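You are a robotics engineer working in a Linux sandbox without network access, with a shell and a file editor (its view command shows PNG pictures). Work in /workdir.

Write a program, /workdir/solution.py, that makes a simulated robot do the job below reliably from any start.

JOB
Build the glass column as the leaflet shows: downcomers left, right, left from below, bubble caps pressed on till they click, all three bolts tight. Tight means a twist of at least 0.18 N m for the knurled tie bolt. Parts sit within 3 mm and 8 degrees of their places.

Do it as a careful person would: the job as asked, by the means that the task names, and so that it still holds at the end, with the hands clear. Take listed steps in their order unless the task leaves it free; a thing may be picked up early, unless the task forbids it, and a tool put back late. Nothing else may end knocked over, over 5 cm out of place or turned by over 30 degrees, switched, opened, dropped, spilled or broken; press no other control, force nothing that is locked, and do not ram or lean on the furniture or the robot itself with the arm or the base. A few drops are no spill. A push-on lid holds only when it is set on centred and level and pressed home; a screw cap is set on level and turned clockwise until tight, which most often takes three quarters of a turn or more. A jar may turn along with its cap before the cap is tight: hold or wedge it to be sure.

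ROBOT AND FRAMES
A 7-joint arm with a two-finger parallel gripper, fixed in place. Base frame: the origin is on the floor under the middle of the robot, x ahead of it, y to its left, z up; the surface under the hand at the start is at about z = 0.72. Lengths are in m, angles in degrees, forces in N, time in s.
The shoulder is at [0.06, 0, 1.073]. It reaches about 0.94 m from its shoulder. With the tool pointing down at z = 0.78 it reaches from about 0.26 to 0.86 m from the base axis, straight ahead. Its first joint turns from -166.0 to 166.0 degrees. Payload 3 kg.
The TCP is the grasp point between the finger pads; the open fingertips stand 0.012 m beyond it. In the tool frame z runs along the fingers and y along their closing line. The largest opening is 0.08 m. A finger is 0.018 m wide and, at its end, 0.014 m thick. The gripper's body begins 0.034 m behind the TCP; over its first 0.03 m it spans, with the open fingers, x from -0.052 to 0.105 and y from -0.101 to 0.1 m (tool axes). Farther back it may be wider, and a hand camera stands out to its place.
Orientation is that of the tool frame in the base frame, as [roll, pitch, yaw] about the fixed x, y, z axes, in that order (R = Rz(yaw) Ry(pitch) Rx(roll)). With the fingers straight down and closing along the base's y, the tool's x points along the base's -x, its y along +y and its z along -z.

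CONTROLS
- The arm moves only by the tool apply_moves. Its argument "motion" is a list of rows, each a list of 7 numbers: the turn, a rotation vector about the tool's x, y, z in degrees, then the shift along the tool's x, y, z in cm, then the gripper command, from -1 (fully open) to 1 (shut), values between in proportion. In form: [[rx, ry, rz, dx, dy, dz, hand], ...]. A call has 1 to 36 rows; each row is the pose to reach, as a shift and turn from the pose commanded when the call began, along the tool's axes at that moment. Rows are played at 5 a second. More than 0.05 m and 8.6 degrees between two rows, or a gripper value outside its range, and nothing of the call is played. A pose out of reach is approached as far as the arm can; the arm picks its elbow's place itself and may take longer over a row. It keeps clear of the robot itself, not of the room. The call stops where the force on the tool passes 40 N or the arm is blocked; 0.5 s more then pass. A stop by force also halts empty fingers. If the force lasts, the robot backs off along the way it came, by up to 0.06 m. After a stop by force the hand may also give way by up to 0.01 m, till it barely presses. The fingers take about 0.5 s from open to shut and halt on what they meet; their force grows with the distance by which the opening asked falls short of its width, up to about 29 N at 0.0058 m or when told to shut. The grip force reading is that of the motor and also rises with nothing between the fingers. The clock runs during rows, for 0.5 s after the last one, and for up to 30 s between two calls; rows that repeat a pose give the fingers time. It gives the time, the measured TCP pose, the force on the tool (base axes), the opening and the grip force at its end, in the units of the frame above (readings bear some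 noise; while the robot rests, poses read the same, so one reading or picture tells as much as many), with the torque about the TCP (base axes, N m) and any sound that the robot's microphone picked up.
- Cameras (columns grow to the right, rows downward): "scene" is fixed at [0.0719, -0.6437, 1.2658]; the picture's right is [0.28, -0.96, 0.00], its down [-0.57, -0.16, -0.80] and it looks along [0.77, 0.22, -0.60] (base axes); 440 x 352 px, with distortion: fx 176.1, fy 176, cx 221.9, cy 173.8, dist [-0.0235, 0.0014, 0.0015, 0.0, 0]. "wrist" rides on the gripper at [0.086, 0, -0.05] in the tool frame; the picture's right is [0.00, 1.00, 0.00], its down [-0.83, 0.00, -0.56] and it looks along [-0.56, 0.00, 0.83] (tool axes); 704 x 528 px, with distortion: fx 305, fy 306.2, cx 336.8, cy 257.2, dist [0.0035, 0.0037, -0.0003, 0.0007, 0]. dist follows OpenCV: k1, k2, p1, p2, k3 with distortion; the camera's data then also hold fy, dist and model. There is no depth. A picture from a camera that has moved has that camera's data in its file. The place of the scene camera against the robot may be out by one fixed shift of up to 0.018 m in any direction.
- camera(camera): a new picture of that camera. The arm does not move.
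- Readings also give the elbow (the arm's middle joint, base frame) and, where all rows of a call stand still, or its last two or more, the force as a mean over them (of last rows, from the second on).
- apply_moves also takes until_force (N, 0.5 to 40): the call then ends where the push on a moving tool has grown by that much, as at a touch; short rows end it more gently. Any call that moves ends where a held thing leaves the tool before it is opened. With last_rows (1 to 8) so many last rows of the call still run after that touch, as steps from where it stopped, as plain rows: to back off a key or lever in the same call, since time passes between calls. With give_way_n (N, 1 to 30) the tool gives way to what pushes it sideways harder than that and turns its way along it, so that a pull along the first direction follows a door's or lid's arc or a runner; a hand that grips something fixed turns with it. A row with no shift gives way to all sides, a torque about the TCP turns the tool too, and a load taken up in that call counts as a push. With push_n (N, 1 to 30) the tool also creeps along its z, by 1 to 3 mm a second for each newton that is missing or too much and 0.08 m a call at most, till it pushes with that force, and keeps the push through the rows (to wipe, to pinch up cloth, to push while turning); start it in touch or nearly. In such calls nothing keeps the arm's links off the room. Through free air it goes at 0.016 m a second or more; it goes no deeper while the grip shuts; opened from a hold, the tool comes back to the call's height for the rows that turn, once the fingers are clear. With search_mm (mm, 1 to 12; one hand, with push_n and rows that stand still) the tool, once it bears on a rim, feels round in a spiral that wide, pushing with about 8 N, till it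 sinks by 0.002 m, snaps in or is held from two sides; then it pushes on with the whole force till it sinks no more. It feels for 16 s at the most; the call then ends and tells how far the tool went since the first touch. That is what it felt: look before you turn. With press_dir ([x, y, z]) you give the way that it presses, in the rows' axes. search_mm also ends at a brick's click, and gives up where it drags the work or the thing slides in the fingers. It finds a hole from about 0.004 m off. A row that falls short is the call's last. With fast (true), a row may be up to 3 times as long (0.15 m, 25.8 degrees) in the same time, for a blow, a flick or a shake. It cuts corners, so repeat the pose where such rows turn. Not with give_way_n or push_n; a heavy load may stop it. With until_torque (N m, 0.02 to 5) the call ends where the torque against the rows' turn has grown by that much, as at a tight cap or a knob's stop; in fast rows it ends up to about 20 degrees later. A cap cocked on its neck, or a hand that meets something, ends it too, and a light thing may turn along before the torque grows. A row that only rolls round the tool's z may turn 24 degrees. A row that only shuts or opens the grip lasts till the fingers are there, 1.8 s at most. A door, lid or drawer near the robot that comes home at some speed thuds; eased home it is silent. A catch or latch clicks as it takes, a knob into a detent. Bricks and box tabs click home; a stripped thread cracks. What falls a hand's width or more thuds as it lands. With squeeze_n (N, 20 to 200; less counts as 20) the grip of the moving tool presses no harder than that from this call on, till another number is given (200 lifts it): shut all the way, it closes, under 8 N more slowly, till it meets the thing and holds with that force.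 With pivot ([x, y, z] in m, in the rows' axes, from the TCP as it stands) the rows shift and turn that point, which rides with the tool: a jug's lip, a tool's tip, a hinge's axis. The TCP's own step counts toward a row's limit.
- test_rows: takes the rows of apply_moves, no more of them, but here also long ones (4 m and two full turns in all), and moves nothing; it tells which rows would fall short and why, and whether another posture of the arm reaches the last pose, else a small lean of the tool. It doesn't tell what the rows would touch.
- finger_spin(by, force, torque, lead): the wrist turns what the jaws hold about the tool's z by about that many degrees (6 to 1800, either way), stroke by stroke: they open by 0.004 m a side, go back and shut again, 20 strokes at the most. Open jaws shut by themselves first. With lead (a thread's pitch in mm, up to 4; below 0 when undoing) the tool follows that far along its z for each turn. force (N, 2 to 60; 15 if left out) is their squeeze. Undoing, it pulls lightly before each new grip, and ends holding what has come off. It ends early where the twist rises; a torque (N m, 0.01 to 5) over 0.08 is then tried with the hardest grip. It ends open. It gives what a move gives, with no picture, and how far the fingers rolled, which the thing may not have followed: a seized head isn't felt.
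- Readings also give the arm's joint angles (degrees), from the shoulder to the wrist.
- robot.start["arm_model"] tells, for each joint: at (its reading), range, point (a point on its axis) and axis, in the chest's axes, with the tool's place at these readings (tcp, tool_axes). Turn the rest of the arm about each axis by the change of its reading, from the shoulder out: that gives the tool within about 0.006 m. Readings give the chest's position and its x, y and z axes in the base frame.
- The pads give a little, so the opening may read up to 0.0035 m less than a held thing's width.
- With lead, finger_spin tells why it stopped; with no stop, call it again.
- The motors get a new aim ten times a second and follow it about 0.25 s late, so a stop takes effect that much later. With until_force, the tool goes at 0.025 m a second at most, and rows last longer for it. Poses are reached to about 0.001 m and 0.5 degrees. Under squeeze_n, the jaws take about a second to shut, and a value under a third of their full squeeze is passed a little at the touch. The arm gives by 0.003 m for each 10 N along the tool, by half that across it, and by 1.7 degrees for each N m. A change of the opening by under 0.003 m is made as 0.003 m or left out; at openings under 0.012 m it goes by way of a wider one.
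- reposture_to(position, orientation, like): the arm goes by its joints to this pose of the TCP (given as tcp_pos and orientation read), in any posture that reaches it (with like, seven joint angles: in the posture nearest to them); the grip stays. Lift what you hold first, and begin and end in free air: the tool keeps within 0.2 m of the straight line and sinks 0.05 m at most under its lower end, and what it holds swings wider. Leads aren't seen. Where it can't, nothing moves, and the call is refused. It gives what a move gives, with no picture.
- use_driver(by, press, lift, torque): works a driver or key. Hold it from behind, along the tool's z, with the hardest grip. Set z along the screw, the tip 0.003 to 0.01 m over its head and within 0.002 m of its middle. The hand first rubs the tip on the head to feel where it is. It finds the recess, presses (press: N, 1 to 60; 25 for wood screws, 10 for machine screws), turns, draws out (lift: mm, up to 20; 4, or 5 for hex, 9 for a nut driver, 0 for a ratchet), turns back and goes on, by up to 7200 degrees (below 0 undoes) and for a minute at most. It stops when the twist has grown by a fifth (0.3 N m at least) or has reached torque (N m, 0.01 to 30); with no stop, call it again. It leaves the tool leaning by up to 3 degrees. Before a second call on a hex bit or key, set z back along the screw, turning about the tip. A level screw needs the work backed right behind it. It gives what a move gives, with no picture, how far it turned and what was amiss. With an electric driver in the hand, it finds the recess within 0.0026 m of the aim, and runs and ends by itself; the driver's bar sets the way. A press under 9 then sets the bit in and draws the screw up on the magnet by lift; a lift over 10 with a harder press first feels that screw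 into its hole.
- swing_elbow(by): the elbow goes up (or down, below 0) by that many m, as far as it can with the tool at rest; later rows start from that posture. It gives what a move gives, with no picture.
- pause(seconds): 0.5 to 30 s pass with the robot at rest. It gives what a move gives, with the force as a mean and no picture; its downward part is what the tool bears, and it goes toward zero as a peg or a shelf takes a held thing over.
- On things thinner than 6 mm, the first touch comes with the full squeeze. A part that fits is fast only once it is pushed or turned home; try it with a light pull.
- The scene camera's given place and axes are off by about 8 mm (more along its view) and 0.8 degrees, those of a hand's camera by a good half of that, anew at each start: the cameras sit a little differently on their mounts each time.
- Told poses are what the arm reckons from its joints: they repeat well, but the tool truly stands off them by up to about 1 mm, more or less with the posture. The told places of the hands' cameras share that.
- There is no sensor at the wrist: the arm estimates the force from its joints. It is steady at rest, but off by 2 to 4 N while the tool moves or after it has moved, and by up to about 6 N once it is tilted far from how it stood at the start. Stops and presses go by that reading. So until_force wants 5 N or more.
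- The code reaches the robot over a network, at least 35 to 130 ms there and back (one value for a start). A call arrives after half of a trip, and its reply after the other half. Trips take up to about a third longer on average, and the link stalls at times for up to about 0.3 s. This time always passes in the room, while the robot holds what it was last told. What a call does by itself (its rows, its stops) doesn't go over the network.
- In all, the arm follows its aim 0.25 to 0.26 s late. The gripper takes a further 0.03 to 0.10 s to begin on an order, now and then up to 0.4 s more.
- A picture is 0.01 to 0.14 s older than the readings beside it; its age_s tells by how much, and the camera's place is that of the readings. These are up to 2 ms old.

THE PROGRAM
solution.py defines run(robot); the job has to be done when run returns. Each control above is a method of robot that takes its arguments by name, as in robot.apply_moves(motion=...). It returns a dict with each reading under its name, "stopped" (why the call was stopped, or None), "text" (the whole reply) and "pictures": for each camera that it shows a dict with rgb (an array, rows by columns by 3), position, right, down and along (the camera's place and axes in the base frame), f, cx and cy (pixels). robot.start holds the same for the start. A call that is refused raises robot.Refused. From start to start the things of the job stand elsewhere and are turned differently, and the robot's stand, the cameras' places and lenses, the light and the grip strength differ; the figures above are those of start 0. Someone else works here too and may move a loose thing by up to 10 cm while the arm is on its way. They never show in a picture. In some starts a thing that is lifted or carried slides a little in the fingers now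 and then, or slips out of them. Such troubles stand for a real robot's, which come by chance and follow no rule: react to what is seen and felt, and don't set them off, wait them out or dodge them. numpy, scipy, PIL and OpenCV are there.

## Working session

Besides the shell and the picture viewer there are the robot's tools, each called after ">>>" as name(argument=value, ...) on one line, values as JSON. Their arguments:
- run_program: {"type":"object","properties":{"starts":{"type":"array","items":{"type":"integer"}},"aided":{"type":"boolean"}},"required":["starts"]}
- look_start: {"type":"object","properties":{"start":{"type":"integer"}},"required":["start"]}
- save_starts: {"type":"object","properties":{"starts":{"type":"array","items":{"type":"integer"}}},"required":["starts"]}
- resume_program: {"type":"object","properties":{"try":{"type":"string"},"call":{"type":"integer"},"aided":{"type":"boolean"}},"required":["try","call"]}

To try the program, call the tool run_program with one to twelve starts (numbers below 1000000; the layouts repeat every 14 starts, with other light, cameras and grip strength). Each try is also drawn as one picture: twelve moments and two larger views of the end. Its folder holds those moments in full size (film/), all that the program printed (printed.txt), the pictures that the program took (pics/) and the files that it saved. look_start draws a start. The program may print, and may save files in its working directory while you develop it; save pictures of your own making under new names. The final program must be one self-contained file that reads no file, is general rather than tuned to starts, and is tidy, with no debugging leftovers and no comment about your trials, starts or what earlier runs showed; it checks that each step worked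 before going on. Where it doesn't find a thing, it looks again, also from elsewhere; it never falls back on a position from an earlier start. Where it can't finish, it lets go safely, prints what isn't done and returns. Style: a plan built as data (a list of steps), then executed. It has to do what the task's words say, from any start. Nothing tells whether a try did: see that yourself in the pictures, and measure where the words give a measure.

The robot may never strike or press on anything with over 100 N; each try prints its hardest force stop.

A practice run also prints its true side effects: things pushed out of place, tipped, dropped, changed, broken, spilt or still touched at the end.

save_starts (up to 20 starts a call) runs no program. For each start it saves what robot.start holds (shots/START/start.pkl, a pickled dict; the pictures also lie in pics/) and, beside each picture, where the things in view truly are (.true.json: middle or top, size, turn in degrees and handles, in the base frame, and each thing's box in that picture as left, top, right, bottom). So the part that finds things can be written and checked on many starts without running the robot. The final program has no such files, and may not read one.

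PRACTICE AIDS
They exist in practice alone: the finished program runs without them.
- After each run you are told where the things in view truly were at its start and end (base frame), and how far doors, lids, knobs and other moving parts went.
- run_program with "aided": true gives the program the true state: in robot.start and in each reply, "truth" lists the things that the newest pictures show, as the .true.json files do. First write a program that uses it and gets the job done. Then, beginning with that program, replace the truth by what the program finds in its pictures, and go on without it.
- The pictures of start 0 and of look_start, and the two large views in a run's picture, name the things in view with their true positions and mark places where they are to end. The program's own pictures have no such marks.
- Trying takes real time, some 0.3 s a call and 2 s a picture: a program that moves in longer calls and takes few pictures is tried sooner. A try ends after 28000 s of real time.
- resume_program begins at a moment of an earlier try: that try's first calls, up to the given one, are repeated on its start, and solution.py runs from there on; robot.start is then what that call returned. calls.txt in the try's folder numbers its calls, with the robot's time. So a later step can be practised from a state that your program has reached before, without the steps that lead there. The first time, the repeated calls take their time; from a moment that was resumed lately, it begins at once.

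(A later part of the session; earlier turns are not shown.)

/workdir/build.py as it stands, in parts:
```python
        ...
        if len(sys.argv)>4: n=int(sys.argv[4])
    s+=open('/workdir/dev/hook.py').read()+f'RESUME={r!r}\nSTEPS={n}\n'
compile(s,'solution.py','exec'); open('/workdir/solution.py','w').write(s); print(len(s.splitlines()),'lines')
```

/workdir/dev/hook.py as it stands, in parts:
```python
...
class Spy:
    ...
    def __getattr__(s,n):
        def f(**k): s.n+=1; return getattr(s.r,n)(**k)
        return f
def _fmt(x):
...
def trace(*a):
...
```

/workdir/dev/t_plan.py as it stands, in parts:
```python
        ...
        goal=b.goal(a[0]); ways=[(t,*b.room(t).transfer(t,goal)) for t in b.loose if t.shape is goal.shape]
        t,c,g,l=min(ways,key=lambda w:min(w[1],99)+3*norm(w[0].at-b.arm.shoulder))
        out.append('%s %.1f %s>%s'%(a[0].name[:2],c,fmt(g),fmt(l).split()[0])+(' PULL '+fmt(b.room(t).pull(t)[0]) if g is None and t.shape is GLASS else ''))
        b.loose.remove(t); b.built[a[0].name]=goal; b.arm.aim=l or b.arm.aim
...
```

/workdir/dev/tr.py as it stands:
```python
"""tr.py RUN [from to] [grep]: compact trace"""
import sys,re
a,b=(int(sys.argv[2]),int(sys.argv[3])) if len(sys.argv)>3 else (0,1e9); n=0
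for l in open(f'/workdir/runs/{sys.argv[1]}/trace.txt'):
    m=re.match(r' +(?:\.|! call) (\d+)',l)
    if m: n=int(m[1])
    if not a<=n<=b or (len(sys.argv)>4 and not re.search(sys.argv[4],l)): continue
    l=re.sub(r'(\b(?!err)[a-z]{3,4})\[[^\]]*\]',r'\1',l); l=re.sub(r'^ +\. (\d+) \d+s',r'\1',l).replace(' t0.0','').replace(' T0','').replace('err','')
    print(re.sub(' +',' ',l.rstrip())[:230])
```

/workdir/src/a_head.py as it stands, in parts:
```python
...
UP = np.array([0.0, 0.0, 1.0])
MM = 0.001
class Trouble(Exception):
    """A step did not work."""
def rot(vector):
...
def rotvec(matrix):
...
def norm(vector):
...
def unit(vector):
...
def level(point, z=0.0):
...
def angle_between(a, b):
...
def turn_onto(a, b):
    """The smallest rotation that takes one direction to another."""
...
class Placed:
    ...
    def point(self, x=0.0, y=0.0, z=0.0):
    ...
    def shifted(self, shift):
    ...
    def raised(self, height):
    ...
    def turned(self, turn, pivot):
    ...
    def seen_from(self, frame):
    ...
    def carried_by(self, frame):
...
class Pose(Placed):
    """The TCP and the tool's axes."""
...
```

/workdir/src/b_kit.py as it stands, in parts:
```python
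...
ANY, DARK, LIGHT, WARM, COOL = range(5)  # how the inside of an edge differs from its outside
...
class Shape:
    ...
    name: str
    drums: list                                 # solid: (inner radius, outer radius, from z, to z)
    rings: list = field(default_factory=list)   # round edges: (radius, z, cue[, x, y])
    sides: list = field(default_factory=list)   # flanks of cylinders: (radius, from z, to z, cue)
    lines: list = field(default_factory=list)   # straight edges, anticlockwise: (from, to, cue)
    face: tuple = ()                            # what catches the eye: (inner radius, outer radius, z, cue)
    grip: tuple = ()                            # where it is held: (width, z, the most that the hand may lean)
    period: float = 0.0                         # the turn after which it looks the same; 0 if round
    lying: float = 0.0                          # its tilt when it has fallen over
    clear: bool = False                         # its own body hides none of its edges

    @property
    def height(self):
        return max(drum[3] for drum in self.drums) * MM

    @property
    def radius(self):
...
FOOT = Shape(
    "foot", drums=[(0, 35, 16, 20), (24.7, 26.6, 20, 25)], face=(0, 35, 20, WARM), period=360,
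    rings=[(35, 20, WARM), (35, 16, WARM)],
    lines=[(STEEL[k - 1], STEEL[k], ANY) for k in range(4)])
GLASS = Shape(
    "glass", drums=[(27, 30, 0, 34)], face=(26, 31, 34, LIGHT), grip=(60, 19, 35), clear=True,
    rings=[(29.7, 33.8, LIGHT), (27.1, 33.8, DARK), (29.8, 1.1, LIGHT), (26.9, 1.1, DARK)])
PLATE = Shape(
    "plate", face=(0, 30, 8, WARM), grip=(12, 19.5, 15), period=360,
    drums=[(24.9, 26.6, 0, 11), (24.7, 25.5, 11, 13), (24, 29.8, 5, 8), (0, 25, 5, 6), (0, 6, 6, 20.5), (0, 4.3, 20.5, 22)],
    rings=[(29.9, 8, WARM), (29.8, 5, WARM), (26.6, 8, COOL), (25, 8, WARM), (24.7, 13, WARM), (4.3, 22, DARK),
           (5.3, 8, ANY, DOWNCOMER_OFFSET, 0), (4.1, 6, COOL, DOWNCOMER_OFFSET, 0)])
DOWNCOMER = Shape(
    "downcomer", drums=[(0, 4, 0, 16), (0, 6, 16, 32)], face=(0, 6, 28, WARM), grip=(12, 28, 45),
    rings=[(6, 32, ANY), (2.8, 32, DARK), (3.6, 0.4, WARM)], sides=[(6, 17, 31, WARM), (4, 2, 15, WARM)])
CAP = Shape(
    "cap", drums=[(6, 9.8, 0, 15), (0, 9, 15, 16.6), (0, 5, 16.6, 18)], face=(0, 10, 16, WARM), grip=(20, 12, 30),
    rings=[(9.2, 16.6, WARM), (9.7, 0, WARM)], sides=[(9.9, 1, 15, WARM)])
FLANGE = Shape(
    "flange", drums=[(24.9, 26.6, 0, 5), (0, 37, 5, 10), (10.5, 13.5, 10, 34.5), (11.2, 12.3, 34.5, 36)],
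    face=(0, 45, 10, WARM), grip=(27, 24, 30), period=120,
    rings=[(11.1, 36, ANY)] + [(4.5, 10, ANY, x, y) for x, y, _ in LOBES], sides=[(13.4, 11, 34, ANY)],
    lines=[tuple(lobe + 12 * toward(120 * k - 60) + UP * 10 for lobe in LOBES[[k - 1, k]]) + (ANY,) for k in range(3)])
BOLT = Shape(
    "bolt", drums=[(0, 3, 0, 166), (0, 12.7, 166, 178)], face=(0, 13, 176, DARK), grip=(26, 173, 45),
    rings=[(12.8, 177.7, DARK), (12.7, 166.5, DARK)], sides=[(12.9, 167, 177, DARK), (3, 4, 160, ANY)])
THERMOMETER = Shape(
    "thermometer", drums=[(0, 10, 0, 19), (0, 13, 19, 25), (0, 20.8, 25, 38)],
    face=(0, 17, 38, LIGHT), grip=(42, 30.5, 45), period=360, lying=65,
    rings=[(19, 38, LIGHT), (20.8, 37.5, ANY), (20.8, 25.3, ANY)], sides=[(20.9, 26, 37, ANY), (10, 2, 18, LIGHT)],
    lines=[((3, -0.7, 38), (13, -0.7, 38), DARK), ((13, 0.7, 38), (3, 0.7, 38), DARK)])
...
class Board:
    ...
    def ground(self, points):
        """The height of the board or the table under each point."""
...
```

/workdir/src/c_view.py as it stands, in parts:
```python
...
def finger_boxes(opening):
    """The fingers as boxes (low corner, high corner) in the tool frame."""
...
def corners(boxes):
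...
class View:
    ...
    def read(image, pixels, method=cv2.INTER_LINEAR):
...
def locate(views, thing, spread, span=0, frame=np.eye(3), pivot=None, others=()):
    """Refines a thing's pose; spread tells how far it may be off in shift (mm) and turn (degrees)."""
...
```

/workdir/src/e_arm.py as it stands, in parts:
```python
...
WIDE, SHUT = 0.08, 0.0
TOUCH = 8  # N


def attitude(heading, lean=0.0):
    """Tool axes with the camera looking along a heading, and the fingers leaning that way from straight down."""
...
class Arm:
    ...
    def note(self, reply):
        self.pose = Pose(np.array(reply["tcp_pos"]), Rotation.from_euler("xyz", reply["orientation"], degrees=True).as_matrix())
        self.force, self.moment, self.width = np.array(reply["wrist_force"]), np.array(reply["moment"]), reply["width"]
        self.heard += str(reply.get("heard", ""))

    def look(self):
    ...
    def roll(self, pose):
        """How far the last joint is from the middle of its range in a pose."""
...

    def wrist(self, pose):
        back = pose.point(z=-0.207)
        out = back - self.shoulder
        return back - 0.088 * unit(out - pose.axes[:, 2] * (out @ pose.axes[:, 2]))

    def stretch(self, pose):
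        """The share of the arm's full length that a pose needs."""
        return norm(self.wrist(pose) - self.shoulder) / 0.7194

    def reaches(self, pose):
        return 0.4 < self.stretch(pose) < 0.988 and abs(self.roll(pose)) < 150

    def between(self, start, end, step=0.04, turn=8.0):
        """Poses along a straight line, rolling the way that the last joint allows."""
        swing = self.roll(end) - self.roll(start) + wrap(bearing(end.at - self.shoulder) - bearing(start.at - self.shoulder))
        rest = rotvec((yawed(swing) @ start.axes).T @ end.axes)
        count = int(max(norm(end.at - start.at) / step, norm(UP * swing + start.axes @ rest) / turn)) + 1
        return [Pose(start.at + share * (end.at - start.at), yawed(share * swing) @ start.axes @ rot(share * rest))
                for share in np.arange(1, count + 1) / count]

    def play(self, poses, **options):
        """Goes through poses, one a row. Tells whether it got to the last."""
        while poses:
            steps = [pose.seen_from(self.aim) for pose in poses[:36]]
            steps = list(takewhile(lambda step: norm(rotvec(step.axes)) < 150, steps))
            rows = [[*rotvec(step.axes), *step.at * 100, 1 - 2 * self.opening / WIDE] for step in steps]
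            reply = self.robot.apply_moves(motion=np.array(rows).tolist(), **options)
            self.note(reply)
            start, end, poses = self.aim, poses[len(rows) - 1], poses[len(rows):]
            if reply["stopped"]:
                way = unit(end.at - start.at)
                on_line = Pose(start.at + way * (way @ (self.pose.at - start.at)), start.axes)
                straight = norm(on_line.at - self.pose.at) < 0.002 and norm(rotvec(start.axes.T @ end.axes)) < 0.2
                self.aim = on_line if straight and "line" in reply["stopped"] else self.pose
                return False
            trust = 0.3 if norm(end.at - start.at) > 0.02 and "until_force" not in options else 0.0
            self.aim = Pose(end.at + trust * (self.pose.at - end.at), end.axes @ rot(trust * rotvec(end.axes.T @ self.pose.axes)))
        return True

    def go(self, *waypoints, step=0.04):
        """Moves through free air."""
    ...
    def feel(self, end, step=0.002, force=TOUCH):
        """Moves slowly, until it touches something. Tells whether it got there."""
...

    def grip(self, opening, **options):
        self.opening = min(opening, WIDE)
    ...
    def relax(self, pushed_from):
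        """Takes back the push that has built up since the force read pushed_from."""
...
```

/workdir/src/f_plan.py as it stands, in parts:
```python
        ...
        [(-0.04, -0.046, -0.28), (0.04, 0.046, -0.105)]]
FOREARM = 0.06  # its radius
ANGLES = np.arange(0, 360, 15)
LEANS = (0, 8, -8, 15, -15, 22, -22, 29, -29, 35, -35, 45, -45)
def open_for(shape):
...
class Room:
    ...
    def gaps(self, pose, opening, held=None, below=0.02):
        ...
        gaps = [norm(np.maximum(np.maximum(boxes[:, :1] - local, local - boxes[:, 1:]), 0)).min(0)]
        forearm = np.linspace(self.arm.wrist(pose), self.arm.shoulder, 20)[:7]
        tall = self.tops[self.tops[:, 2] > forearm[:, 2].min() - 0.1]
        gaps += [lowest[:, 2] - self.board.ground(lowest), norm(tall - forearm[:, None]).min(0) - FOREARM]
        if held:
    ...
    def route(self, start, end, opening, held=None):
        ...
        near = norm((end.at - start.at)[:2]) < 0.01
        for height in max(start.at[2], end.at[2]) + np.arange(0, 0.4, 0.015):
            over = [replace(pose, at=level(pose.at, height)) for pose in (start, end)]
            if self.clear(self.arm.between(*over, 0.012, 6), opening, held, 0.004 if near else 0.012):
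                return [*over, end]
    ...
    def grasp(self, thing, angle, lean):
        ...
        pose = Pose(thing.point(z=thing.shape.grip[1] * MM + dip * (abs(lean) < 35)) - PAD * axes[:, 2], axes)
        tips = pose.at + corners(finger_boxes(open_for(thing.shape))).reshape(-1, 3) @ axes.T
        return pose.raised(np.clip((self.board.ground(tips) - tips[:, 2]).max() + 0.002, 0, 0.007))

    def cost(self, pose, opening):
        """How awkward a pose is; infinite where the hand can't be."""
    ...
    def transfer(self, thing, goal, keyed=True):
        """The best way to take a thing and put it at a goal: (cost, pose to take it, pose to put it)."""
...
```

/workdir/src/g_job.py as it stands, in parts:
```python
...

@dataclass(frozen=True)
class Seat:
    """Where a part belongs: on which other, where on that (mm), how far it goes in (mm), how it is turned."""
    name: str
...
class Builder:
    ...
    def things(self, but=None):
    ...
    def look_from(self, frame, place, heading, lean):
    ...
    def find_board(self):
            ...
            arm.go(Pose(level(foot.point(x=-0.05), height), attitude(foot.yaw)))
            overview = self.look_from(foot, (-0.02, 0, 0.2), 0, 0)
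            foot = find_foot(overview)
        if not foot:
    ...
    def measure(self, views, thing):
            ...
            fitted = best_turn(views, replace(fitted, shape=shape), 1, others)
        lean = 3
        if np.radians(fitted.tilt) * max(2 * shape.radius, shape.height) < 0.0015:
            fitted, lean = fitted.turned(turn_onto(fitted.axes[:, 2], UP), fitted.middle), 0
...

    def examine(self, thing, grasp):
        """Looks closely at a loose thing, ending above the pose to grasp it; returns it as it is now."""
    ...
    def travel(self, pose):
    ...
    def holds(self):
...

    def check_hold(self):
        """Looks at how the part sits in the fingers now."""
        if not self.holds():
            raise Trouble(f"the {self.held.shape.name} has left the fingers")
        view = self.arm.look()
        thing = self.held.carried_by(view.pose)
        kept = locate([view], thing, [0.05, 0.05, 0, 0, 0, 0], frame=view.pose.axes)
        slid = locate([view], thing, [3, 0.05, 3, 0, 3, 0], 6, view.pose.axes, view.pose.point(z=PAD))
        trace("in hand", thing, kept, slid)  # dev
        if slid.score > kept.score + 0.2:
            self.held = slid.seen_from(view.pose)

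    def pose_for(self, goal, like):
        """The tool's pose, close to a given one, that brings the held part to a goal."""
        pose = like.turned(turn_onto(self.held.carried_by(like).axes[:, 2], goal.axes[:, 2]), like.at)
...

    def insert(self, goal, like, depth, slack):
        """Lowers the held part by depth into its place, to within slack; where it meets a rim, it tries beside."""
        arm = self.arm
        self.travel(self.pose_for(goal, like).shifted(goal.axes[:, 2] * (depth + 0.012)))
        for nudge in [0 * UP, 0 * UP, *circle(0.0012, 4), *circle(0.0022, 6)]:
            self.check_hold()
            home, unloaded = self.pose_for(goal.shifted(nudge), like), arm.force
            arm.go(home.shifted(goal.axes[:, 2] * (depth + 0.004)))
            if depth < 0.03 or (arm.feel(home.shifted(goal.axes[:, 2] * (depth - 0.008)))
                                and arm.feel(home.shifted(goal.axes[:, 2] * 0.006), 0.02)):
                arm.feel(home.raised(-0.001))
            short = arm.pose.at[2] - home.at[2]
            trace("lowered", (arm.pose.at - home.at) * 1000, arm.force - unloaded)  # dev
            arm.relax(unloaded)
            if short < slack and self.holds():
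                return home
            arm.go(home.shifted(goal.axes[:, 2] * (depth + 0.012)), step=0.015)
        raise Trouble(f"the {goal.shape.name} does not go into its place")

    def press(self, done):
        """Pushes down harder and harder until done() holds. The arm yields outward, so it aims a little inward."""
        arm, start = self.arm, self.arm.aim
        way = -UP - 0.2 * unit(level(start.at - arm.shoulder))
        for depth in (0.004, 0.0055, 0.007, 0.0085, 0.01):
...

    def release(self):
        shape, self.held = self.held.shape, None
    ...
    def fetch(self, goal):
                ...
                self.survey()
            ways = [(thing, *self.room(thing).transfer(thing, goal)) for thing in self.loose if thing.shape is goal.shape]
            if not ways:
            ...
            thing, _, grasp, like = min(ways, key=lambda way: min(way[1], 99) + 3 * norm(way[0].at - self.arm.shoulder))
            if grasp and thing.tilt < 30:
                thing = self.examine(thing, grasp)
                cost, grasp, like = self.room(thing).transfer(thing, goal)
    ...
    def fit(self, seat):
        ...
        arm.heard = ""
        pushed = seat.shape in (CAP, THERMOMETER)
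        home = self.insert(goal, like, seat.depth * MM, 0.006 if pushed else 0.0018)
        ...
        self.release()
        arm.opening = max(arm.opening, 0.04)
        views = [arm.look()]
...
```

View /tmp/o.png

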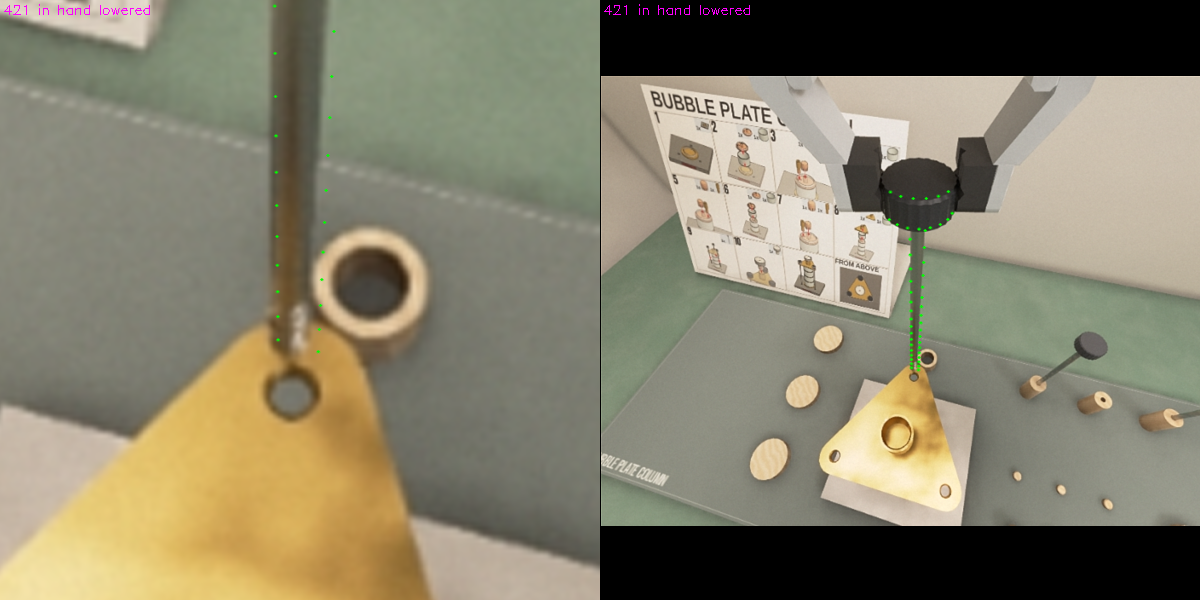

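```bash
cd /workdir; cp -r src /tmp/src_013; cat > dev/ed.py <<'E'
import glob
def sub(f,a,b):
    f=glob.glob(f'/workdir/src/{f}_*.py')[0] if len(f)==1 else f
    s=open(f).read(); assert s.count(a)==1,(f,s.count(a),a[:60]); open(f,'w').write(s.replace(a,b))
def span(f,a,z,b):
    """replace from a up to (not including) z"""
    f=glob.glob(f'/workdir/src/{f}_*.py')[0] if len(f)==1 else f
    s=open(f).read(); assert s.count(a)==1,(f,s.count(a),a[:60]); i=s.index(a); j=s.index(z,i+1) if z else len(s); open(f,'w').write(s[:i]+b+s[j:])
E
cd dev; python - <<'E'
from ed import *
span('e','    def wrist(self, pose):','    def between(','''    def wrist(self, pose):
        """The wrist's place in a pose, and its axle, which points to the left."""
        back = pose.point(z=-0.207)
        axle = unit(np.cross(back - self.shoulder, pose.axes[:, 2]))
        return back - 0.088 * np.cross(pose.axes[:, 2], axle), axle

    def stretch(self, pose):
        """The share of the arm's full length that a pose needs."""
        return norm(self.wrist(pose)[0] - self.shoulder) / (UPPER_ARM + FOREARM)

    def forearm(self, pose):
        """The direction in which the forearm leaves the wrist."""
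        wrist, axle = self.wrist(pose)
        span = norm(self.shoulder - wrist)
        rise = np.arccos(min((span ** 2 + FOREARM ** 2 - UPPER_ARM ** 2) / (2 * span * FOREARM), 1))
        return rot(axle * (np.degrees(rise) + 12)) @ unit(self.shoulder - wrist)

    def bend(self, pose):
        """The angle of the wrist's middle joint; below zero, the hand is bent back."""
        forearm, back = self.forearm(pose), -pose.axes[:, 2]
        return np.degrees(np.arctan2(np.cross(forearm, back) @ self.wrist(pose)[1], forearm @ back))

    def reaches(self, pose):
        return 0.36 < self.stretch(pose) < 0.988 and abs(self.roll(pose)) < 150 and self.bend(pose) > -18

''')
sub('e','TOUCH = 8  # N\n','TOUCH = 8  # N\nUPPER_ARM, FOREARM = 0.3266, 0.3928\n')
sub('e','''        self.heard += str(reply.get("heard", ""))
''','''        self.elbow, self.heard = np.array(reply["elbow"]), self.heard + str(reply.get("heard", ""))
''')
sub('e','''            if reply["stopped"]:
                way = unit(end.at - start.at)
                on_line = Pose(start.at + way * (way @ (self.pose.at - start.at)), start.axes)
                straight = norm(on_line.at - self.pose.at) < 0.002 and norm(rotvec(start.axes.T @ end.axes)) < 0.2
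                self.aim = on_line if straight and "line" in reply["stopped"] else self.pose
''','''            if reply["stopped"] or any("out of reach" in remark for remark in reply):
                way = unit(end.at - start.at)
                on_line = Pose(start.at + way * (way @ (self.pose.at - start.at)), start.axes)
                straight = norm(on_line.at - self.pose.at) < 0.002 and norm(rotvec(start.axes.T @ end.axes)) < 0.2
                self.aim = on_line if straight and "line" in str(reply["stopped"]) else self.pose
''')
sub('e','''    def grip(self, opening''','''    def come_down(self, pose, tip):
        """Comes down to a pose, and again with a corrected aim while a tip that rides with the tool is off its mark."""
        self.go(pose)
        for _ in range(2):
            if norm(level(self.pose.point(*tip) - pose.point(*tip))) > 0.0006:
                self.aim = self.pose
                self.go(pose.raised(0.008), pose)

    def raise_elbow(self):
        """Brings the elbow back over the line from the shoulder to the hand."""
        if abs(np.cross(unit(level(self.pose.at - self.shoulder)), self.elbow - self.shoulder)[2]) > 0.015:
            self.note(self.robot.swing_elbow(by=0.1))
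            self.aim = self.pose

    def grip(self, opening''')
sub('f','FOREARM = 0.06  # its radius\n','GIRTH = 0.06  # the radius of the forearm and of the housing to the left of the wrist\n')
sub('f','''        forearm = np.linspace(self.arm.wrist(pose), self.arm.shoulder, 20)[:7]
''','''        wrist, axle = self.arm.wrist(pose)
        housing = np.linspace(wrist, wrist + 0.09 * axle, 4)
        forearm = np.vstack([housing + self.arm.forearm(pose) * up for up in (0, 0.06, 0.12)] + [pose.point(z=-0.207) + 0.03 * axle])
''')
sub('f','.min(0) - FOREARM]','.min(0) - GIRTH]')
sub('f','''        for height in max(start.at[2], end.at[2]) + np.arange(0, 0.4, 0.015):
            over = [replace(pose, at=level(pose.at, height)) for pose in (start, end)]
''','''        over = [start, end]
        for height in max(start.at[2], end.at[2]) + np.arange(0, 0.4, 0.015):
            over = [self.arm.lifted(pose, height) for pose in over]
''')
sub('e','''    def between(''','''    def lifted(self, pose, height):
        """A pose moved up to a height, or as near to it as the arm reaches."""
        rises = np.linspace(height - pose.at[2], 0, 20)
        return pose.raised(next((rise for rise in rises if self.stretch(pose.raised(rise)) < 0.99), 0))

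    def between(''')
span('f','''        tips = pose.at + corners(finger_boxes(open_for(thing.shape)))''','''    def cost(''','''        tips = pose.at + corners(finger_boxes(open_for(thing.shape))).reshape(-1, 3) @ axes.T
        return pose.raised(max(self.board.ground(thing.top) + 0.002 - tips[:, 2].min(), 0))

''')
# job
span('g','''        lean = 3
''','''    def examine(''','''        holders = [holder for holder in self.board.holders_of[BOLT] if shape is BOLT and norm(level(holder.at - fitted.top)) < 0.008]
        axis = unit(fitted.top - holders[0].at) if holders else fitted.axes[:, 2]
        upright = angle_between(axis, UP) < shape.upright
        lean = 0 if upright or holders else 3
        pivot = fitted.point(z=shape.grip[1] * MM)
        fitted = fitted.turned(turn_onto(fitted.axes[:, 2], UP if upright else axis), pivot)
        return locate(views, fitted, [2, 2, 2, lean, lean, 3], pivot=pivot, others=others)

''')
sub('b','''    lying: float = 0.0 ''','''    upright: float = 1.5                        # the tilt below which pictures can't tell it from upright
    lying: float = 0.0 ''')
sub('b','grip=(12, 28, 45),','grip=(12, 28, 45), upright=3,')
sub('b','grip=(20, 12, 30),','grip=(20, 12, 30), upright=12,')
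sub('b','grip=(26, 173, 45),','grip=(26, 173, 45), upright=0.7,')
sub('b','(3, 4, 160, ANY)','(2.7, 4, 160, ANY)')
sub('g','''            overview = self.look_from(foot, (-0.02, 0, 0.2), 0, 0)
''','''            arm.go(Pose(foot.point(-0.02, 0, 0.2), attitude(foot.yaw)))
            trace("elbow", SPY.o["joint angles"])  # dev
            arm.raise_elbow()
            overview = arm.look()
''')
span('g','''    def check_hold(self):''','''    def pose_for(''','''    def check_hold(self):
        """Looks at how the part sits in the fingers now, and returns the view."""
        if not self.holds():
            raise Trouble(f"the {self.held.shape.name} has left the fingers")
        view = self.arm.look()
        thing = self.held.carried_by(view.pose)
        kept, *slid = (locate([view], thing.raised(-drop * MM), [0.1, 0.1, 0.3, 0, 0, 0]) for drop in np.arange(0, 10, 1.2))
        slid = max(slid, key=lambda thing: thing.score)
        trace("in hand", kept, slid)  # dev
        if slid.score > kept.score + 0.1:
            self.held = thing.raised(slid.at[2] - thing.at[2]).seen_from(view.pose)
        return view

''')
span('g','''    def insert(self''','''    def press(''','''    def insert(self, goal, like, depth, slack):
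        """Lowers the held part by depth into its place, to within slack; where it meets a rim, it tries beside."""
        arm, out = self.arm, goal.axes[:, 2]
        self.travel(self.pose_for(goal, like).shifted(out * (depth + 0.015)))
        for nudge in NUDGES:
            view = self.check_hold()
            under = ([t for t in self.built.values() if t.shape in (FOOT, PLATE, FLANGE)])[-1]  # dev
            trace("under", under, locate([view], under, [2, 2, 0, 0, 0, 2], 3, others=[self.held.carried_by(view.pose)] + self.things(under)))  # dev
            home = self.pose_for(goal.shifted(like.axes @ [*nudge, 0] * MM), like)
            arm.come_down(home.shifted(out * (depth + 0.005)), self.held.at)
            unloaded = arm.force
            trace("lined up", (self.held.carried_by(arm.pose).at - goal.point(z=depth)) * 1000)  # dev
            if depth < 0.03 or (arm.feel(home.shifted(out * (depth - 0.008))) and arm.feel(home.shifted(out * 0.006), 0.02)):
                arm.feel(home.raised(-0.001))
            short = arm.pose.at[2] - home.at[2]
            trace("lowered", (arm.pose.at - home.at) * 1000, arm.force - unloaded)  # dev
            arm.relax(unloaded)
            if short < slack and self.holds():
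                return home
            arm.go(home.shifted(out * (depth + 0.015)), step=0.015)
        raise Trouble(f"the {goal.shape.name} does not go into its place")

''')
sub('g','''

@dataclass(frozen=True)''','''NUDGES = [(0, 0), (0, 0), (1.3, 0), (-1.3, 0)]  # mm along the tool's x and y


@dataclass(frozen=True)''')
span('g','''    def press(self''','''    def release(''','''    def press(self, thing, done):
        """Pushes on top of a thing with the fingertips, harder and harder until done() holds."""
        arm = self.arm
        room, poses = self.room(), [Pose(thing.top + 0.012 * UP, attitude(angle)) for angle in ANGLES]
        start = min(poses, key=lambda pose: room.cost(pose, SHUT) + abs(arm.roll(pose) - arm.roll(arm.aim)) / 500)
        arm.opening = SHUT
        self.travel(start.raised(0.012))
        arm.feel(start.raised(-0.001))
        trace("touched", (arm.pose.at - start.at) * 1000, arm.force, arm.heard)  # dev
        way = -UP - 0.2 * unit(level(start.at - arm.shoulder))  # the arm yields outward as it pushes
        for depth in (0.003, 0.0045, 0.006, 0.0075, 0.009):
            if not done():
                arm.play(arm.between(arm.aim, start.shifted(way * depth), 0.0015))
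                trace("pressed", (arm.pose.at - start.at) * 1000, arm.force, arm.heard)  # dev
        arm.go(start.raised(0.002), step=0.004)
        arm.go(start.raised(0.03))

''')
span('g','''        pushed = seat.shape in (CAP, THERMOMETER)''','''        arm.opening = max(arm.opening, 0.04)''','''        self.insert(goal, like, seat.depth * MM, 0.006 if seat.shape in (CAP, THERMOMETER) else 0.0018)
        goal = self.held.carried_by(arm.pose) if seat.shape is GLASS else goal
        self.release()
        if seat.shape is CAP:
            self.press(goal, lambda: "snap" in arm.heard or "click" in arm.heard)
''')
sub('/workdir/dev/hook.py',"def f(**k): s.n+=1; return getattr(s.r,n)(**k)","""def f(**k):
            s.n+=1; o=s.o=getattr(s.r,n)(**k); print('    .',s.n,'0s',n,k,o.get('joint angles'),o.get('elbow'),{a:b for a,b in o.items() if a not in _K}); return o""")
E
cd ..; python build.py dev; cd dev; python t_plan.py 1 0 10 | cut -c1-900
```

```text
1295 lines
1 foot [-5. -2. -4.] -0 s0.94 | gl 0.5 h41>h15 | pl 0.1 h60>h60 | do 1.8 h60>h90 | ca 4.0 h27>h90 | gl 1.3 h59 l8>h75 | pl 0.1 h75>h75 | do 1.8 h60>h90 | ca 9.4 h173 l-29>h90 | gl 1.5 h45 l8>h75 | pl 0.1 h45>h45 | do 1.8 h60>h90 | ca inf none>none | gl 4.7 h-148 l-29>h105 | fl 0.1 h60>h60 | bo 0.1 h45>h15 | bo 0.1 h45>h105 | bo 0.0 h30>h60 | th 1.3 h155 l8>h153 6s
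0 foot [-2.  1. -6.] 1 s0.92 | PARK 12.4 12.4 h-14 l15>h120 l-45 at [-161. -160.  -13.] | gl 0.5 h90>h60 | pl 0.1 h75>h75 | do 2.0 h60>h90 | ca 4.1 h30>h90 | gl 0.8 h156>h90 | pl 0.1 h75>h75 | do 2.0 h64>h90 | ca 4.4 h-24>h90 | gl 2.3 h45 l15>h75 | pl 0.4 h45>h45 | do 2.0 h60>h90 | ca 8.1 h5 l15>h90 | gl inf none>none PULL h-144 l-33 | fl 0.1 h60>h60 | bo 0.1 h45>h15 | bo 0.1 h45>h105 | bo 0.0 h30>h60 | th 0.1 h45>h123 7s
10 foot [-3.  2.  0.] 0 s0.98 | gl 0.5 h75>h60 | pl 0.1 h75>h75 | do 1.8 h60>h90 | ca 4.0 h30>h90 | gl 0.5 h101>h75 | pl 0.1 h75>h75 | do 1.8 h60>h90 | ca 4.0 h30>h90 | gl 1.5 h45 l8>h75 | pl 0.1 h45>h45 | do 1.8 h60>h90 | ca 9.1 h62 l-22>h90 | gl inf none>none PULL h-146 l-33 | fl 0.1 h45>h45 | bo 0.1 h30>h15 | bo 0.1 h45>h105 | bo 0.0 h30>h60 | th 1.3 h76 l-8>h33 6s
```

```bash
cd /workdir/dev; python - <<'E'
from ed import *
span('g','''            ways = [(thing, *self.room(thing)''','''            if grasp and thing.tilt < 30:
                thing = self.ex''','''            things = sorted((thing for thing in self.loose if thing.shape is goal.shape), key=lambda thing: norm(level(thing.at - goal.at)))
            if not things:
                raise Trouble(f"no {goal.shape.name} is to be seen")
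            ways = ((thing, self.room(thing).transfer(thing, goal)[1]) for thing in things)
            thing, grasp = next((way for way in ways if way[1]), (things[0], None))
''')
sub('/workdir/dev/t_plan.py',"key=lambda w:min(w[1],99)+3*norm(w[0].at-b.arm.shoulder)","key=lambda w:(w[2] is None,norm(level(w[0].at-goal.at)))")
sub('/workdir/dev/t_plan.py',"        out.append('%s %.1f","        if c>(4.5 if t.shape is CAP else 2.2): out.append('%s %.1f")
E
python t_plan.py 0 1 2 3 4 5 6 7 8 9 10 11 12 13; cd ..; python build.py dev
```

```text
0 foot [-2.  1. -6.] 1 s0.92 | PARK 12.4 12.4 h-14 l15>h120 l-45 at [-161. -160.  -13.] | gl 2.4 h30 l15>h15 | ca 8.1 h5 l15>h90 | gl inf none>none PULL h-144 l-33 6s
1 foot [-5. -2. -4.] -0 s0.94 | ca 10.1 h178 l-29>h90 | gl 5.0 h-163 l-29>h105 | ca 9.4 h-7 l22>h90 6s
2 foot [ 0.  0. -4.] 0 s0.95 | gl 2.3 h36 l15>h75 | gl 5.1 h-157 l-29>h90 6s
3 foot [1. 3. 6.] 0 s0.95 | gl inf none>none PULL h-146 l-33 6s
4 foot [-2.  5. -1.] 0 s0.88 | ca 5.4 h115>h90 | gl 4.0 h-149 l-29>h105 6s
5 foot [-4. -2.  2.] -0 s0.82 | ca 6.0 h-26 l8>h90 | gl 6.2 h-150 l-35>h90 6s
6 foot [-6.  6. -1.] -0 s1.00 | ca 5.9 h-35 l8>h90 5s
7 foot [ 1.  6. -1.] -0 s0.85 | gl 4.7 h-148 l-29>h105 6s
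8 foot [ 1. -2.  3.] -0 s0.94 | PARK 2.2 0.0 h50>h45 at [-161.   40.  -13.] 6s
9 foot [-7. -1.  9.] -0 s1.00 | PARK 2.2 0.0 h39>h30 at [-160.  -20.  -13.] | gl 8.4 h-149 l-25>h90 6s
10 foot [-3.  2.  0.] 0 s0.98 | ca 8.3 h-73 l22>h-90 | gl inf none>none PULL h-146 l-33 6s
11 foot [-2. -1. -5.] 0 s0.85 | PARK 12.3 12.3 h-14 l15>h120 l-45 at [-161. -180.  -13.] | gl 2.3 h38 l15>h75 | gl inf none>none PULL h-145 l-33 7s
12 foot [-3. -1.  7.] -0 s0.91 | gl 3.8 h30 l22>h75 6s
13 foot [1. 4. 4.] 0 s0.99 | gl 2.3 h45 l15>h75 | gl 5.1 h-150 l-29>h90 7s
1296 lines
```

>>> run_program(starts=[12,1,0,9], aided=true)

```text
start 12: the program ran to its end; ended at 561 s after 402 calls; force stops 0; side effects: none; picture: runs/014_start12/film.png
truly, at the start (base frame, m): sight glass middle [0.765, 0.475, 0.749], turned -90.0 degrees; bubble plate middle [0.77, 0.28, 0.75], turned 90.0 degrees; brass downcomer middle [0.595, -0.04, 0.75], turned -90.0 degrees; sight glass middle [0.765, 0.38, 0.749], turned -90.0 degrees; bubble plate middle [0.68, 0.28, 0.75], turned -90.0 degrees; brass downcomer middle [0.595, -0.095, 0.75], turned -90.0 degrees; sight glass middle [0.68, 0.458, 0.749], turned -1.0 degrees; bubble plate middle [0.59, 0.28, 0.75], turned 90.0 degrees; brass downcomer middle [0.595, -0.15, 0.75], turned -90.0 degrees; sight glass middle [0.665, 0.38, 0.749], turned -90.0 degrees; three-lobed head flange middle [0.648, -0.235, 0.757], turned -90.0 degrees; dial thermometer middle [0.528, -0.127, 0.751], turned -59.0 degrees; bubble cap middle [0.623, -0.006, 0.741], turned 30.0 degrees; bubble cap middle [0.655, -0.095, 0.741], turned -90.0 degrees; bubble cap middle [0.672, -0.149, 0.741], turned -35.0 degrees; knurled tie bolt middle [0.77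, -0.05, 0.821], turned -90.0 degrees
truly, at the end (base frame, m): sight glass middle [0.638, 0.108, 0.88], turned -50.0 degrees; bubble plate middle [0.639, 0.109, 0.866], turned 87.0 degrees; sight glass middle [0.64, 0.109, 0.806], turned -77.0 degrees; bubble plate middle [0.64, 0.11, 0.792], turned 90.0 degrees; brass downcomer middle [0.639, 0.091, 0.826], turned -47.0 degrees; sight glass middle [0.639, 0.109, 0.843], turned 27.0 degrees; bubble plate middle [0.64, 0.109, 0.829], turned -91.0 degrees; sight glass middle [0.64, 0.11, 0.769], turned -106.0 degrees; three-lobed head flange middle [0.65, 0.104, 0.91], turned -107.0 degrees; dial thermometer middle [0.528, -0.127, 0.751], turned -59.0 degrees; knurled tie bolt middle [0.587, -0.068, 0.751], turned 4.0 degrees; knurled tie bolt middle [0.77, -0.135, 0.821], turned -90.0 degrees; knurled tie bolt middle [0.77, -0.22, 0.821], turned -90.0 degrees; column foot middle [0.645, 0.11, 0.744], turned -90.0 degrees; column kit board middle [0.67, 0.11, 0.748], turned -90.0 degrees
  the bolt 1 does not sit in its place
  the bolt 1 does not sit in its place
  the bolt does not go into its place
   ! call 396 None {'heard': 'thud'} [0.7192, -0.0904, 0.9126] [-0.2, 0.9, 1.0] 0.036
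  the bolt is no longer where it was
not done: fit bolt 1, fit bolt 2, fit bolt 3, tighten the bolts, fit the thermometer

start 1: the program ran to its end; ended at 459 s after 304 calls; force stops 0; side effects: none; picture: runs/014_start1/film.png
truly, at the start (base frame, m): sight glass middle [0.769, 0.495, 0.749], turned 77.0 degrees; bubble plate middle [0.77, 0.28, 0.75], turned 90.0 degrees; brass downcomer middle [0.595, -0.04, 0.75], turned -90.0 degrees; sight glass middle [0.765, 0.38, 0.749], turned -90.0 degrees; bubble plate middle [0.68, 0.28, 0.75], turned -90.0 degrees; brass downcomer middle [0.595, -0.095, 0.75], turned -90.0 degrees; sight glass middle [0.654, 0.527, 0.749], turned 134.0 degrees; bubble plate middle [0.59, 0.28, 0.75], turned 90.0 degrees; brass downcomer middle [0.595, -0.15, 0.75], turned -90.0 degrees; sight glass middle [0.64, 0.424, 0.749], turned -154.0 degrees; three-lobed head flange middle [0.648, -0.235, 0.757], turned -90.0 degrees; dial thermometer middle [0.812, 0.043, 0.751], turned -88.0 degrees; bubble cap middle [0.749, -0.011, 0.741], turned -17.0 degrees; bubble cap middle [0.64, -0.094, 0.741], turned -168.0 degrees; bubble cap middle [0.738, -0.177, 0.741], turned -37.0 degrees; knurled tie bolt middle [0.77, -0.05, 0.821], turned -90.0 degrees
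truly, at the end (base frame, m): sight glass middle [0.769, 0.495, 0.749], turned 77.0 degrees; bubble plate middle [0.64, 0.11, 0.866], turned 90.0 degrees; sight glass middle [0.64, 0.11, 0.769], turned -120.0 degrees; bubble plate middle [0.64, 0.11, 0.792], turned 89.0 degrees; brass downcomer middle [0.64, 0.091, 0.826], turned -59.0 degrees; sight glass middle [0.64, 0.11, 0.843], turned 74.0 degrees; bubble plate middle [0.64, 0.109, 0.829], turned -90.0 degrees; brass downcomer middle [0.64, 0.128, 0.863], turned -59.0 degrees; sight glass middle [0.64, 0.109, 0.806], turned -110.0 degrees; three-lobed head flange middle [0.648, -0.235, 0.757], turned -90.0 degrees; dial thermometer middle [0.812, 0.043, 0.751], turned -88.0 degrees; bubble cap middle [0.749, -0.011, 0.741], turned -17.0 degrees; bubble cap middle [0.64, 0.11, 0.799], turned -77.0 degrees; bubble cap middle [0.64, 0.109, 0.835], turned -130.0 degrees; knurled tie bolt middle [0.77, -0.05, 0.821], turned -90.0 degrees; knurled tie bolt middle [0.77, -0.135, 0.821], turned -90.0 degrees
  the hand can't get at the cap
  the hand can't get at the cap
  the hand can't get at the cap
  the hand can't get at the cap
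not done: fit cap 3, fit glass 4, fit flange, fit bolt 1, fit bolt 2, fit bolt 3, tighten the bolts,

start 0: the program ran to its end; ended at 80 s after 47 calls; force stops 0; side effects: none; picture: runs/014_start0/film.png
truly, at the start (base frame, m): sight glass middle [0.933, -0.145, 0.749], turned -14.0 degrees; bubble plate middle [0.778, -0.311, 0.75], turned 45.0 degrees; brass downcomer middle [0.444, -0.414, 0.748], turned -86.0 degrees; sight glass middle [0.845, -0.237, 0.749], turned -135.0 degrees; bubble plate middle [0.714, -0.247, 0.75], turned -135.0 degrees; brass downcomer middle [0.389, -0.453, 0.75], turned -135.0 degrees; sight glass middle [0.841, -0.054, 0.749], turned -159.0 degrees; bubble plate middle [0.651, -0.184, 0.75], turned 45.0 degrees; brass downcomer middle [0.35, -0.491, 0.75], turned -135.0 degrees; sight glass middle [0.765, -0.115, 0.749], turned -105.0 degrees; three-lobed head flange middle [0.327, -0.589, 0.757], turned -135.0 degrees; dial thermometer middle [0.348, -0.358, 0.736], turned 160.0 degrees; bubble cap middle [0.51, -0.47, 0.741], turned -129.0 degrees; bubble cap middle [0.431, -0.495, 0.741], turned -135.0 degrees; bubble cap middle [0.413, -0.611, 0.741], turned 65.0 degrees; knurled tie bolt middle [0.545, -0.544, 0.821], turned -135.0 degrees
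truly, at the end (base frame, m): sight glass middle [0.933, -0.145, 0.749], turned -14.0 degrees; bubble plate middle [0.778, -0.311, 0.75], turned 45.0 degrees; sight glass middle [0.845, -0.237, 0.749], turned -135.0 degrees; bubble plate middle [0.714, -0.247, 0.75], turned -135.0 degrees; sight glass middle [0.841, -0.054, 0.749], turned -159.0 degrees; bubble plate middle [0.651, -0.184, 0.75], turned 45.0 degrees; brass downcomer middle [0.35, -0.491, 0.75], turned -135.0 degrees; sight glass middle [0.765, -0.115, 0.749], turned -105.0 degrees; three-lobed head flange middle [0.327, -0.589, 0.757], turned -135.0 degrees; dial thermometer middle [0.348, -0.358, 0.736], turned 160.0 degrees; bubble cap middle [0.51, -0.47, 0.741], turned -129.0 degrees; bubble cap middle [0.431, -0.495, 0.741], turned -135.0 degrees; bubble cap middle [0.413, -0.611, 0.741], turned 65.0 degrees; knurled tie bolt middle [0.545, -0.544, 0.821], turned -135.0 degrees; knurled tie bolt middle [0.484, -0.605, 0.821], turned -135.0 degrees; knurled tie bolt middle [0.424, -0.665, 0.821], turned -135.0 degrees
   ! call 22 None {'out of reach, approached as far as the arm can': 'row 15 (row 15: the arm is stretched; short by 0.005 m and 8.0 degrees)'} [0.7968, -0.0919
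  the arm was stopped on its way
   ! call 30 None {'out of reach, approached as far as the arm can': 'row 14 (row 14: the arm is stretched; short by 0.005 m and 8.0 degrees)'} [0.7975, -0.0967
  the arm was stopped on its way
   ! call 38 None {'out of reach, approached as far as the arm can': 'row 14 (row 14: the arm is stretched; short by 0.004 m and 8.0 degrees)'} [0.7973, -0.0923
  the arm was stopped on its way
   ! call 46 None {'out of reach, approached as far as the arm can': 'row 14 (row 14: the arm is stretched; short by 0.002 m and 4.0 degrees)'} [0.7978, -0.0935
  the arm was stopped on its way
   ! call 47 None {'out of reach, approached as far as the arm can': 'row 1 (row 1: the arm is stretched; short by 0.03 m and 0.0 degrees)'} [0.7962, -0.0929, 0
not done: find the parts, make room to take the thermometer, fit glass 1, fit plate 1, fit downcomer

start 9: the program ran to its end; ended at 552 s after 359 calls; force stops 0; side effects: none; picture: runs/014_start9/film.png
truly, at the start (base frame, m): sight glass middle [0.872, -0.262, 0.746], turned 35.0 degrees; bubble plate middle [0.672, -0.417, 0.75], turned 45.0 degrees; brass downcomer middle [0.364, -0.501, 0.748], turned 169.0 degrees; sight glass middle [0.739, -0.343, 0.749], turned -135.0 degrees; bubble plate middle [0.608, -0.354, 0.75], turned -135.0 degrees; sight glass middle [0.752, -0.161, 0.749], turned -76.0 degrees; bubble plate middle [0.544, -0.29, 0.75], turned 45.0 degrees; sight glass middle [0.668, -0.272, 0.749], turned -135.0 degrees; three-lobed head flange middle [0.221, -0.695, 0.757], turned -135.0 degrees; dial thermometer middle [0.575, -0.576, 0.751], turned 156.0 degrees; bubble cap middle [0.364, -0.562, 0.741], turned -135.0 degrees; bubble cap middle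 [0.325, -0.601, 0.741], turned -135.0 degrees; bubble cap middle [0.286, -0.64, 0.741], turned -135.0 degrees; knurled tie bolt middle [0.438, -0.651, 0.821], turned -135.0 degrees; knurled tie bolt middle [0.378, -0.711, 0.821], turned -135.0 degrees; knurled tie bolt middle [0.318, -0.771, 0.821], turned -135.0 degrees
truly, at the end (base frame, m): sight glass middle [0.827, -0.244, 0.762], turned 72.0 degrees; bubble plate middle [0.459, -0.445, 0.866], turned 45.0 degrees; sight glass middle [0.459, -0.446, 0.806], turned -119.0 degrees; bubble plate middle [0.459, -0.446, 0.792], turned 46.0 degrees; brass downcomer middle [0.446, -0.458, 0.826], turned -104.0 degrees; sight glass middle [0.459, -0.446, 0.843], turned -122.0 degrees; bubble plate middle [0.459, -0.446, 0.829], turned -136.0 degrees; sight glass middle [0.459, -0.446, 0.769], turned -150.0 degrees; three-lobed head flange middle [0.221, -0.695, 0.757], turned -135.0 degrees; dial thermometer middle [0.332, -0.347, 0.739], turned 151.0 degrees; bubble cap middle [0.459, -0.447, 0.799], turned -90.0 degrees; bubble cap middle [0.46, -0.446, 0.836], turned -76.0 degrees; bubble cap middle [0.459, -0.445, 0.872], turned -91.0 degrees; knurled tie bolt middle [0.438, -0.651, 0.821], turned -135.0 degrees; knurled tie bolt middle [0.378, -0.711, 0.821], turned -135.0 degrees; knurled tie bolt middle [0.318, -0.771, 0.821], turned -135.0 degrees
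  the glass is no longer where it was
  no glass is to be seen
  no glass is to be seen
  no glass is to be seen
not done: fit glass 4, fit flange, fit bolt 1, fit bolt 2, fit bolt 3, tighten the bolts, fit the th
```

```bash
cd /workdir/dev; python tr.py 014_start12 0 100 | cut -c1-170; echo; python tr.py 014_start12 240 345 | cut -c1-170
```

```text
find the foot
3 elbow [-6.2, 13.6, 17.5, 122.2, -5.5, 44.8, 14.9]
4 swing_elbow {'by': 0.1} [-6.2, 13.6, 17.5, 122.2, -5.5, 44.7, 14.9] [0.2129, 0.0079, 1.362] {'out of reach, approached as far as the arm can': 'row 1'}
14 mount [ 2.55 -1.75 6.51 0.04 -0.11 0.02] foot s89; [-0.11 0.01 0.15]
find the parts
32 survey 17 flan s88 t0.2 [-0.4,-0.6,-0.6] y-0/-90; plat s69 t2.4 [0.5,-0.4,-0.1] y-91/-90; plat s68 t1.6 [0.5,-0.1,0.9] y-90/90; plat s64 t1.9 [0.6,-0.9,-0.4] y90/90; b
make room to take the thermometer
fit glass 1
36 examined glas s93 [0.4,-0.2,0.1];
36 way 0.52 h45 l0 h30 l-0
41 in hand glas s57 t0.4 [0.6,0.2,0.1]; glas s63 t0.4 [0.6,0.2,-0.5];
43 in hand glas s65 t0.1 [-0.1,-0.5,0.8]; glas s64 t0.1 [0.0,-0.4,-0.3];
43 under foot s89; foot s83;
44 lined up [-0.32 0.08 5.34]
45 lowered [-0.02 0.08 0.24] [ 0.6 -0.5 3.1]
50 placed glas s84 [-0.1,-0.3,0.1]; [-0.09 -0.38 -0.11] -0.01
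fit plate 1
54 examined plat s80 [-0.1,0.1,-0.1] y-91/-90;
54 way 0.26 h149 l0 h-30 l-0
59 in hand plat s82 t0.2 [0.0,0.5,0.5] y-91/-90; plat s81 t0.2 [-0.0,0.5,0.3] y-91/-90;
62 in hand plat s80 [-0.4,-0.4,0.6] y90/91; plat s79 [-0.3,-0.4,0.4] y90/91;
62 under foot s89; foot s74;
63 lined up [-0.18 0.05 5. ]
64 lowered [ 0.02 0.15 -0.4 ] [ 0.3 -0.2 1.7]
69 placed plat s75 [0.0,-1.2,-0.4] y90/90; [ 0.01 -0.19 -0.68] -0.19
fit downcomer 1
73 examined down s99 [0.0,-0.5,-0.0];
73 way 1.95 h60 l-0 h90 l-0
78 in hand down s100 t0.1 [-0.0,-0.5,0.4]; down s35 t0.1 [-0.1,-0.5,-1.0];
80 in hand down s86 t0.2 [-0.5,-1.0,0.3]; down s27 t0.2 [-0.5,-1.0,-4.8];
80 under plat s75 [0.0,-1.2,-0.4] y90/90; plat s74 [0.1,-0.6,-0.4] y89/90;
81 lined up [-0.11 0.05 5.28]
82 lowered [-0.13 -0.11 -0.02] [1.6 0.8 2.7]
87 placed down s85 [0.2,0.2,0.1]; [0.06 0.35 0.55] -0.00
fit cap 1
91 examined cap s80 [-0.2,0.1,-0.4];
91 way 4.16 h90 l0 h90 l-0
96 in hand cap s71 t0.2 [-0.3,0.0,0.1]; cap s11 t0.2 [-0.3,-0.0,-10.1];
98 in hand cap s50 t0.3 [-0.0,0.0,-0.4]; cap s14 t0.3 [-0.1,-0.0,-3.0];
98 under plat s75 [0.0,-0.2,-0.4] y90/90; plat s80 [0.5,0.3,-0.4] y90/90;
99 lined up [0.04 0.19 5.71]
100 lowered [ 0.21 -0.37 0.61] [-0.5 0.4 1.8]

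240 lowered [ 0.07 0.15 -0.25] [-1.7 1. 1.6]
245 placed down s78 [-0.1,-0.6,-0.3]; [ 0.34 0.4 -0.39] -0.00
fit cap 3
249 examined cap s69 [0.7,-0.4,-0.9];
249 way 4.53 h15 l-0 h90 l-0
254 in hand cap s59 t0.1 [0.3,-0.7,-1.1]; cap s17 t0.1 [0.2,-0.7,-11.2];
256 in hand cap s34 t0.3 [0.1,-0.2,-1.1]; cap s12 t0.3 [0.1,-0.3,-2.6];
256 under plat s78 [0.5,0.0,0.1] y90/90; plat s81 [0.7,-0.5,0.1] y90/90;
258 lined up [-0.46 -0.25 5.12]
259 lowered [-0.36 -0.25 -0.28] [1.5 0.6 1.7]
263 touched [0.14 0.15 1.3 ] [-0.5 -0.4 5.3] snap
268 placed cap s36 [0.4,-1.4,3.3]; [-0.04 -1.49 4.24] -0.01
fit glass 4
272 examined glas s89 [0.7,-0.1,0.1];
272 way 3.80 h30 l22 h75 l22
277 in hand glas s63 t0.2 [1.1,0.1,-0.1]; glas s43 t0.2 [1.0,0.2,-2.1];
279 in hand glas s72 t0.1 [0.6,0.3,-0.1]; glas s44 t0.1 [0.6,0.3,-1.3];
279 under plat s78 [0.5,0.0,0.1] y90/90; plat s72 [0.7,-1.0,0.1] y90/90;
280 lined up [-0.55 0.22 5.46]
281 lowered [0.54 0.37 0.35] [ 0.7 0.4 -0.1]
286 placed glas s80 [0.2,-0.7,0.0]; [-0.34 -1.12 -0.39] 0.00
fit flange
290 examined flan s90 [0.1,-0.2,0.1] y-0/-90;
290 way 0.05 h30 l0 h30 l-0
295 in hand flan s92 t0.1 [-0.1,-0.7,0.1] y-0/-90; flan s37 t0.1 [-0.3,-0.7,-3.3] y-0/-90;
297 in hand flan s81 t0.1 [-0.3,-1.0,-0.2] y-0/-90; flan s38 t0.1 [-0.5,-1.0,-3.6] y-0/-90;
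297 under plat s78 [0.5,0.0,0.1] y90/90; plat s16 [-0.2,-1.2,0.1] y90/90;
299 lined up [-0.06 -0.35 5.47]
300 lowered [ 0.06 -0.77 -0.83] [-0.3 1.1 -0.1]
305 placed flan s91 [-0.2,-0.3,0.1] y-0/-90; [ 0.67 -0.37 -0.35] -0.08
fit bolt 1
309 examined bolt s84 [0.4,0.2,0.1] y-0/-90;
309 way 0.11 h45 l-0 h15 l-0
314 in hand bolt s64 t0.4 [-0.1,0.0,0.3] y0/-90; bolt s16 t0.4 [-0.1,0.0,-0.7] y0/-90;
316 in hand bolt s60 t0.4 [0.3,-0.2,-0.4] y-30/-120; bolt s16 t0.4 [0.2,-0.2,-4.1] y-30/-120;
316 under flan s91 [-0.2,-0.3,0.1] y-0/-90; flan s95 [-0.3,0.3,0.1] y-0/-90;
317 lined up [-0.02 -0.08 5.12]
320 lowered [-0.17 0.51 -0.48] [-4.5 -0.1 1.5]
325 placed bolt s89 t2.7 [-3.3,-2.3,0.6] y-0/-120; [-6.89 -4.4 -0.27] -0.03
 the bolt 1 does not sit in its place
fit bolt 1
329 examined bolt s89 t3.2 [-2.2,-4.3,0.6] y-0/-120;
329 way 0.39 h30 l-3 h15 l-0
334 in hand bolt s81 t3.1 [-3.8,-4.4,0.4] T1 y-0/-120; bolt s75 t3.1 [-3.7,-4.4,-0.1] T1 y-0/-120;
336 in hand bolt s84 t0.6 [-3.0,-2.8,0.4] T3 y-15/-135; bolt s57 t0.6 [-3.0,-2.8,-0.1] T3 y-15/-135;
336 under flan s91 [-0.2,-0.3,0.1] y-0/-90; flan s95 [0.6,-0.3,0.1] y-1/-90;
339 lined up [ 0.45 -0.51 4.77]
342 lowered [0.83 0.22 0.86] [0.2 0. 4.1]
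```

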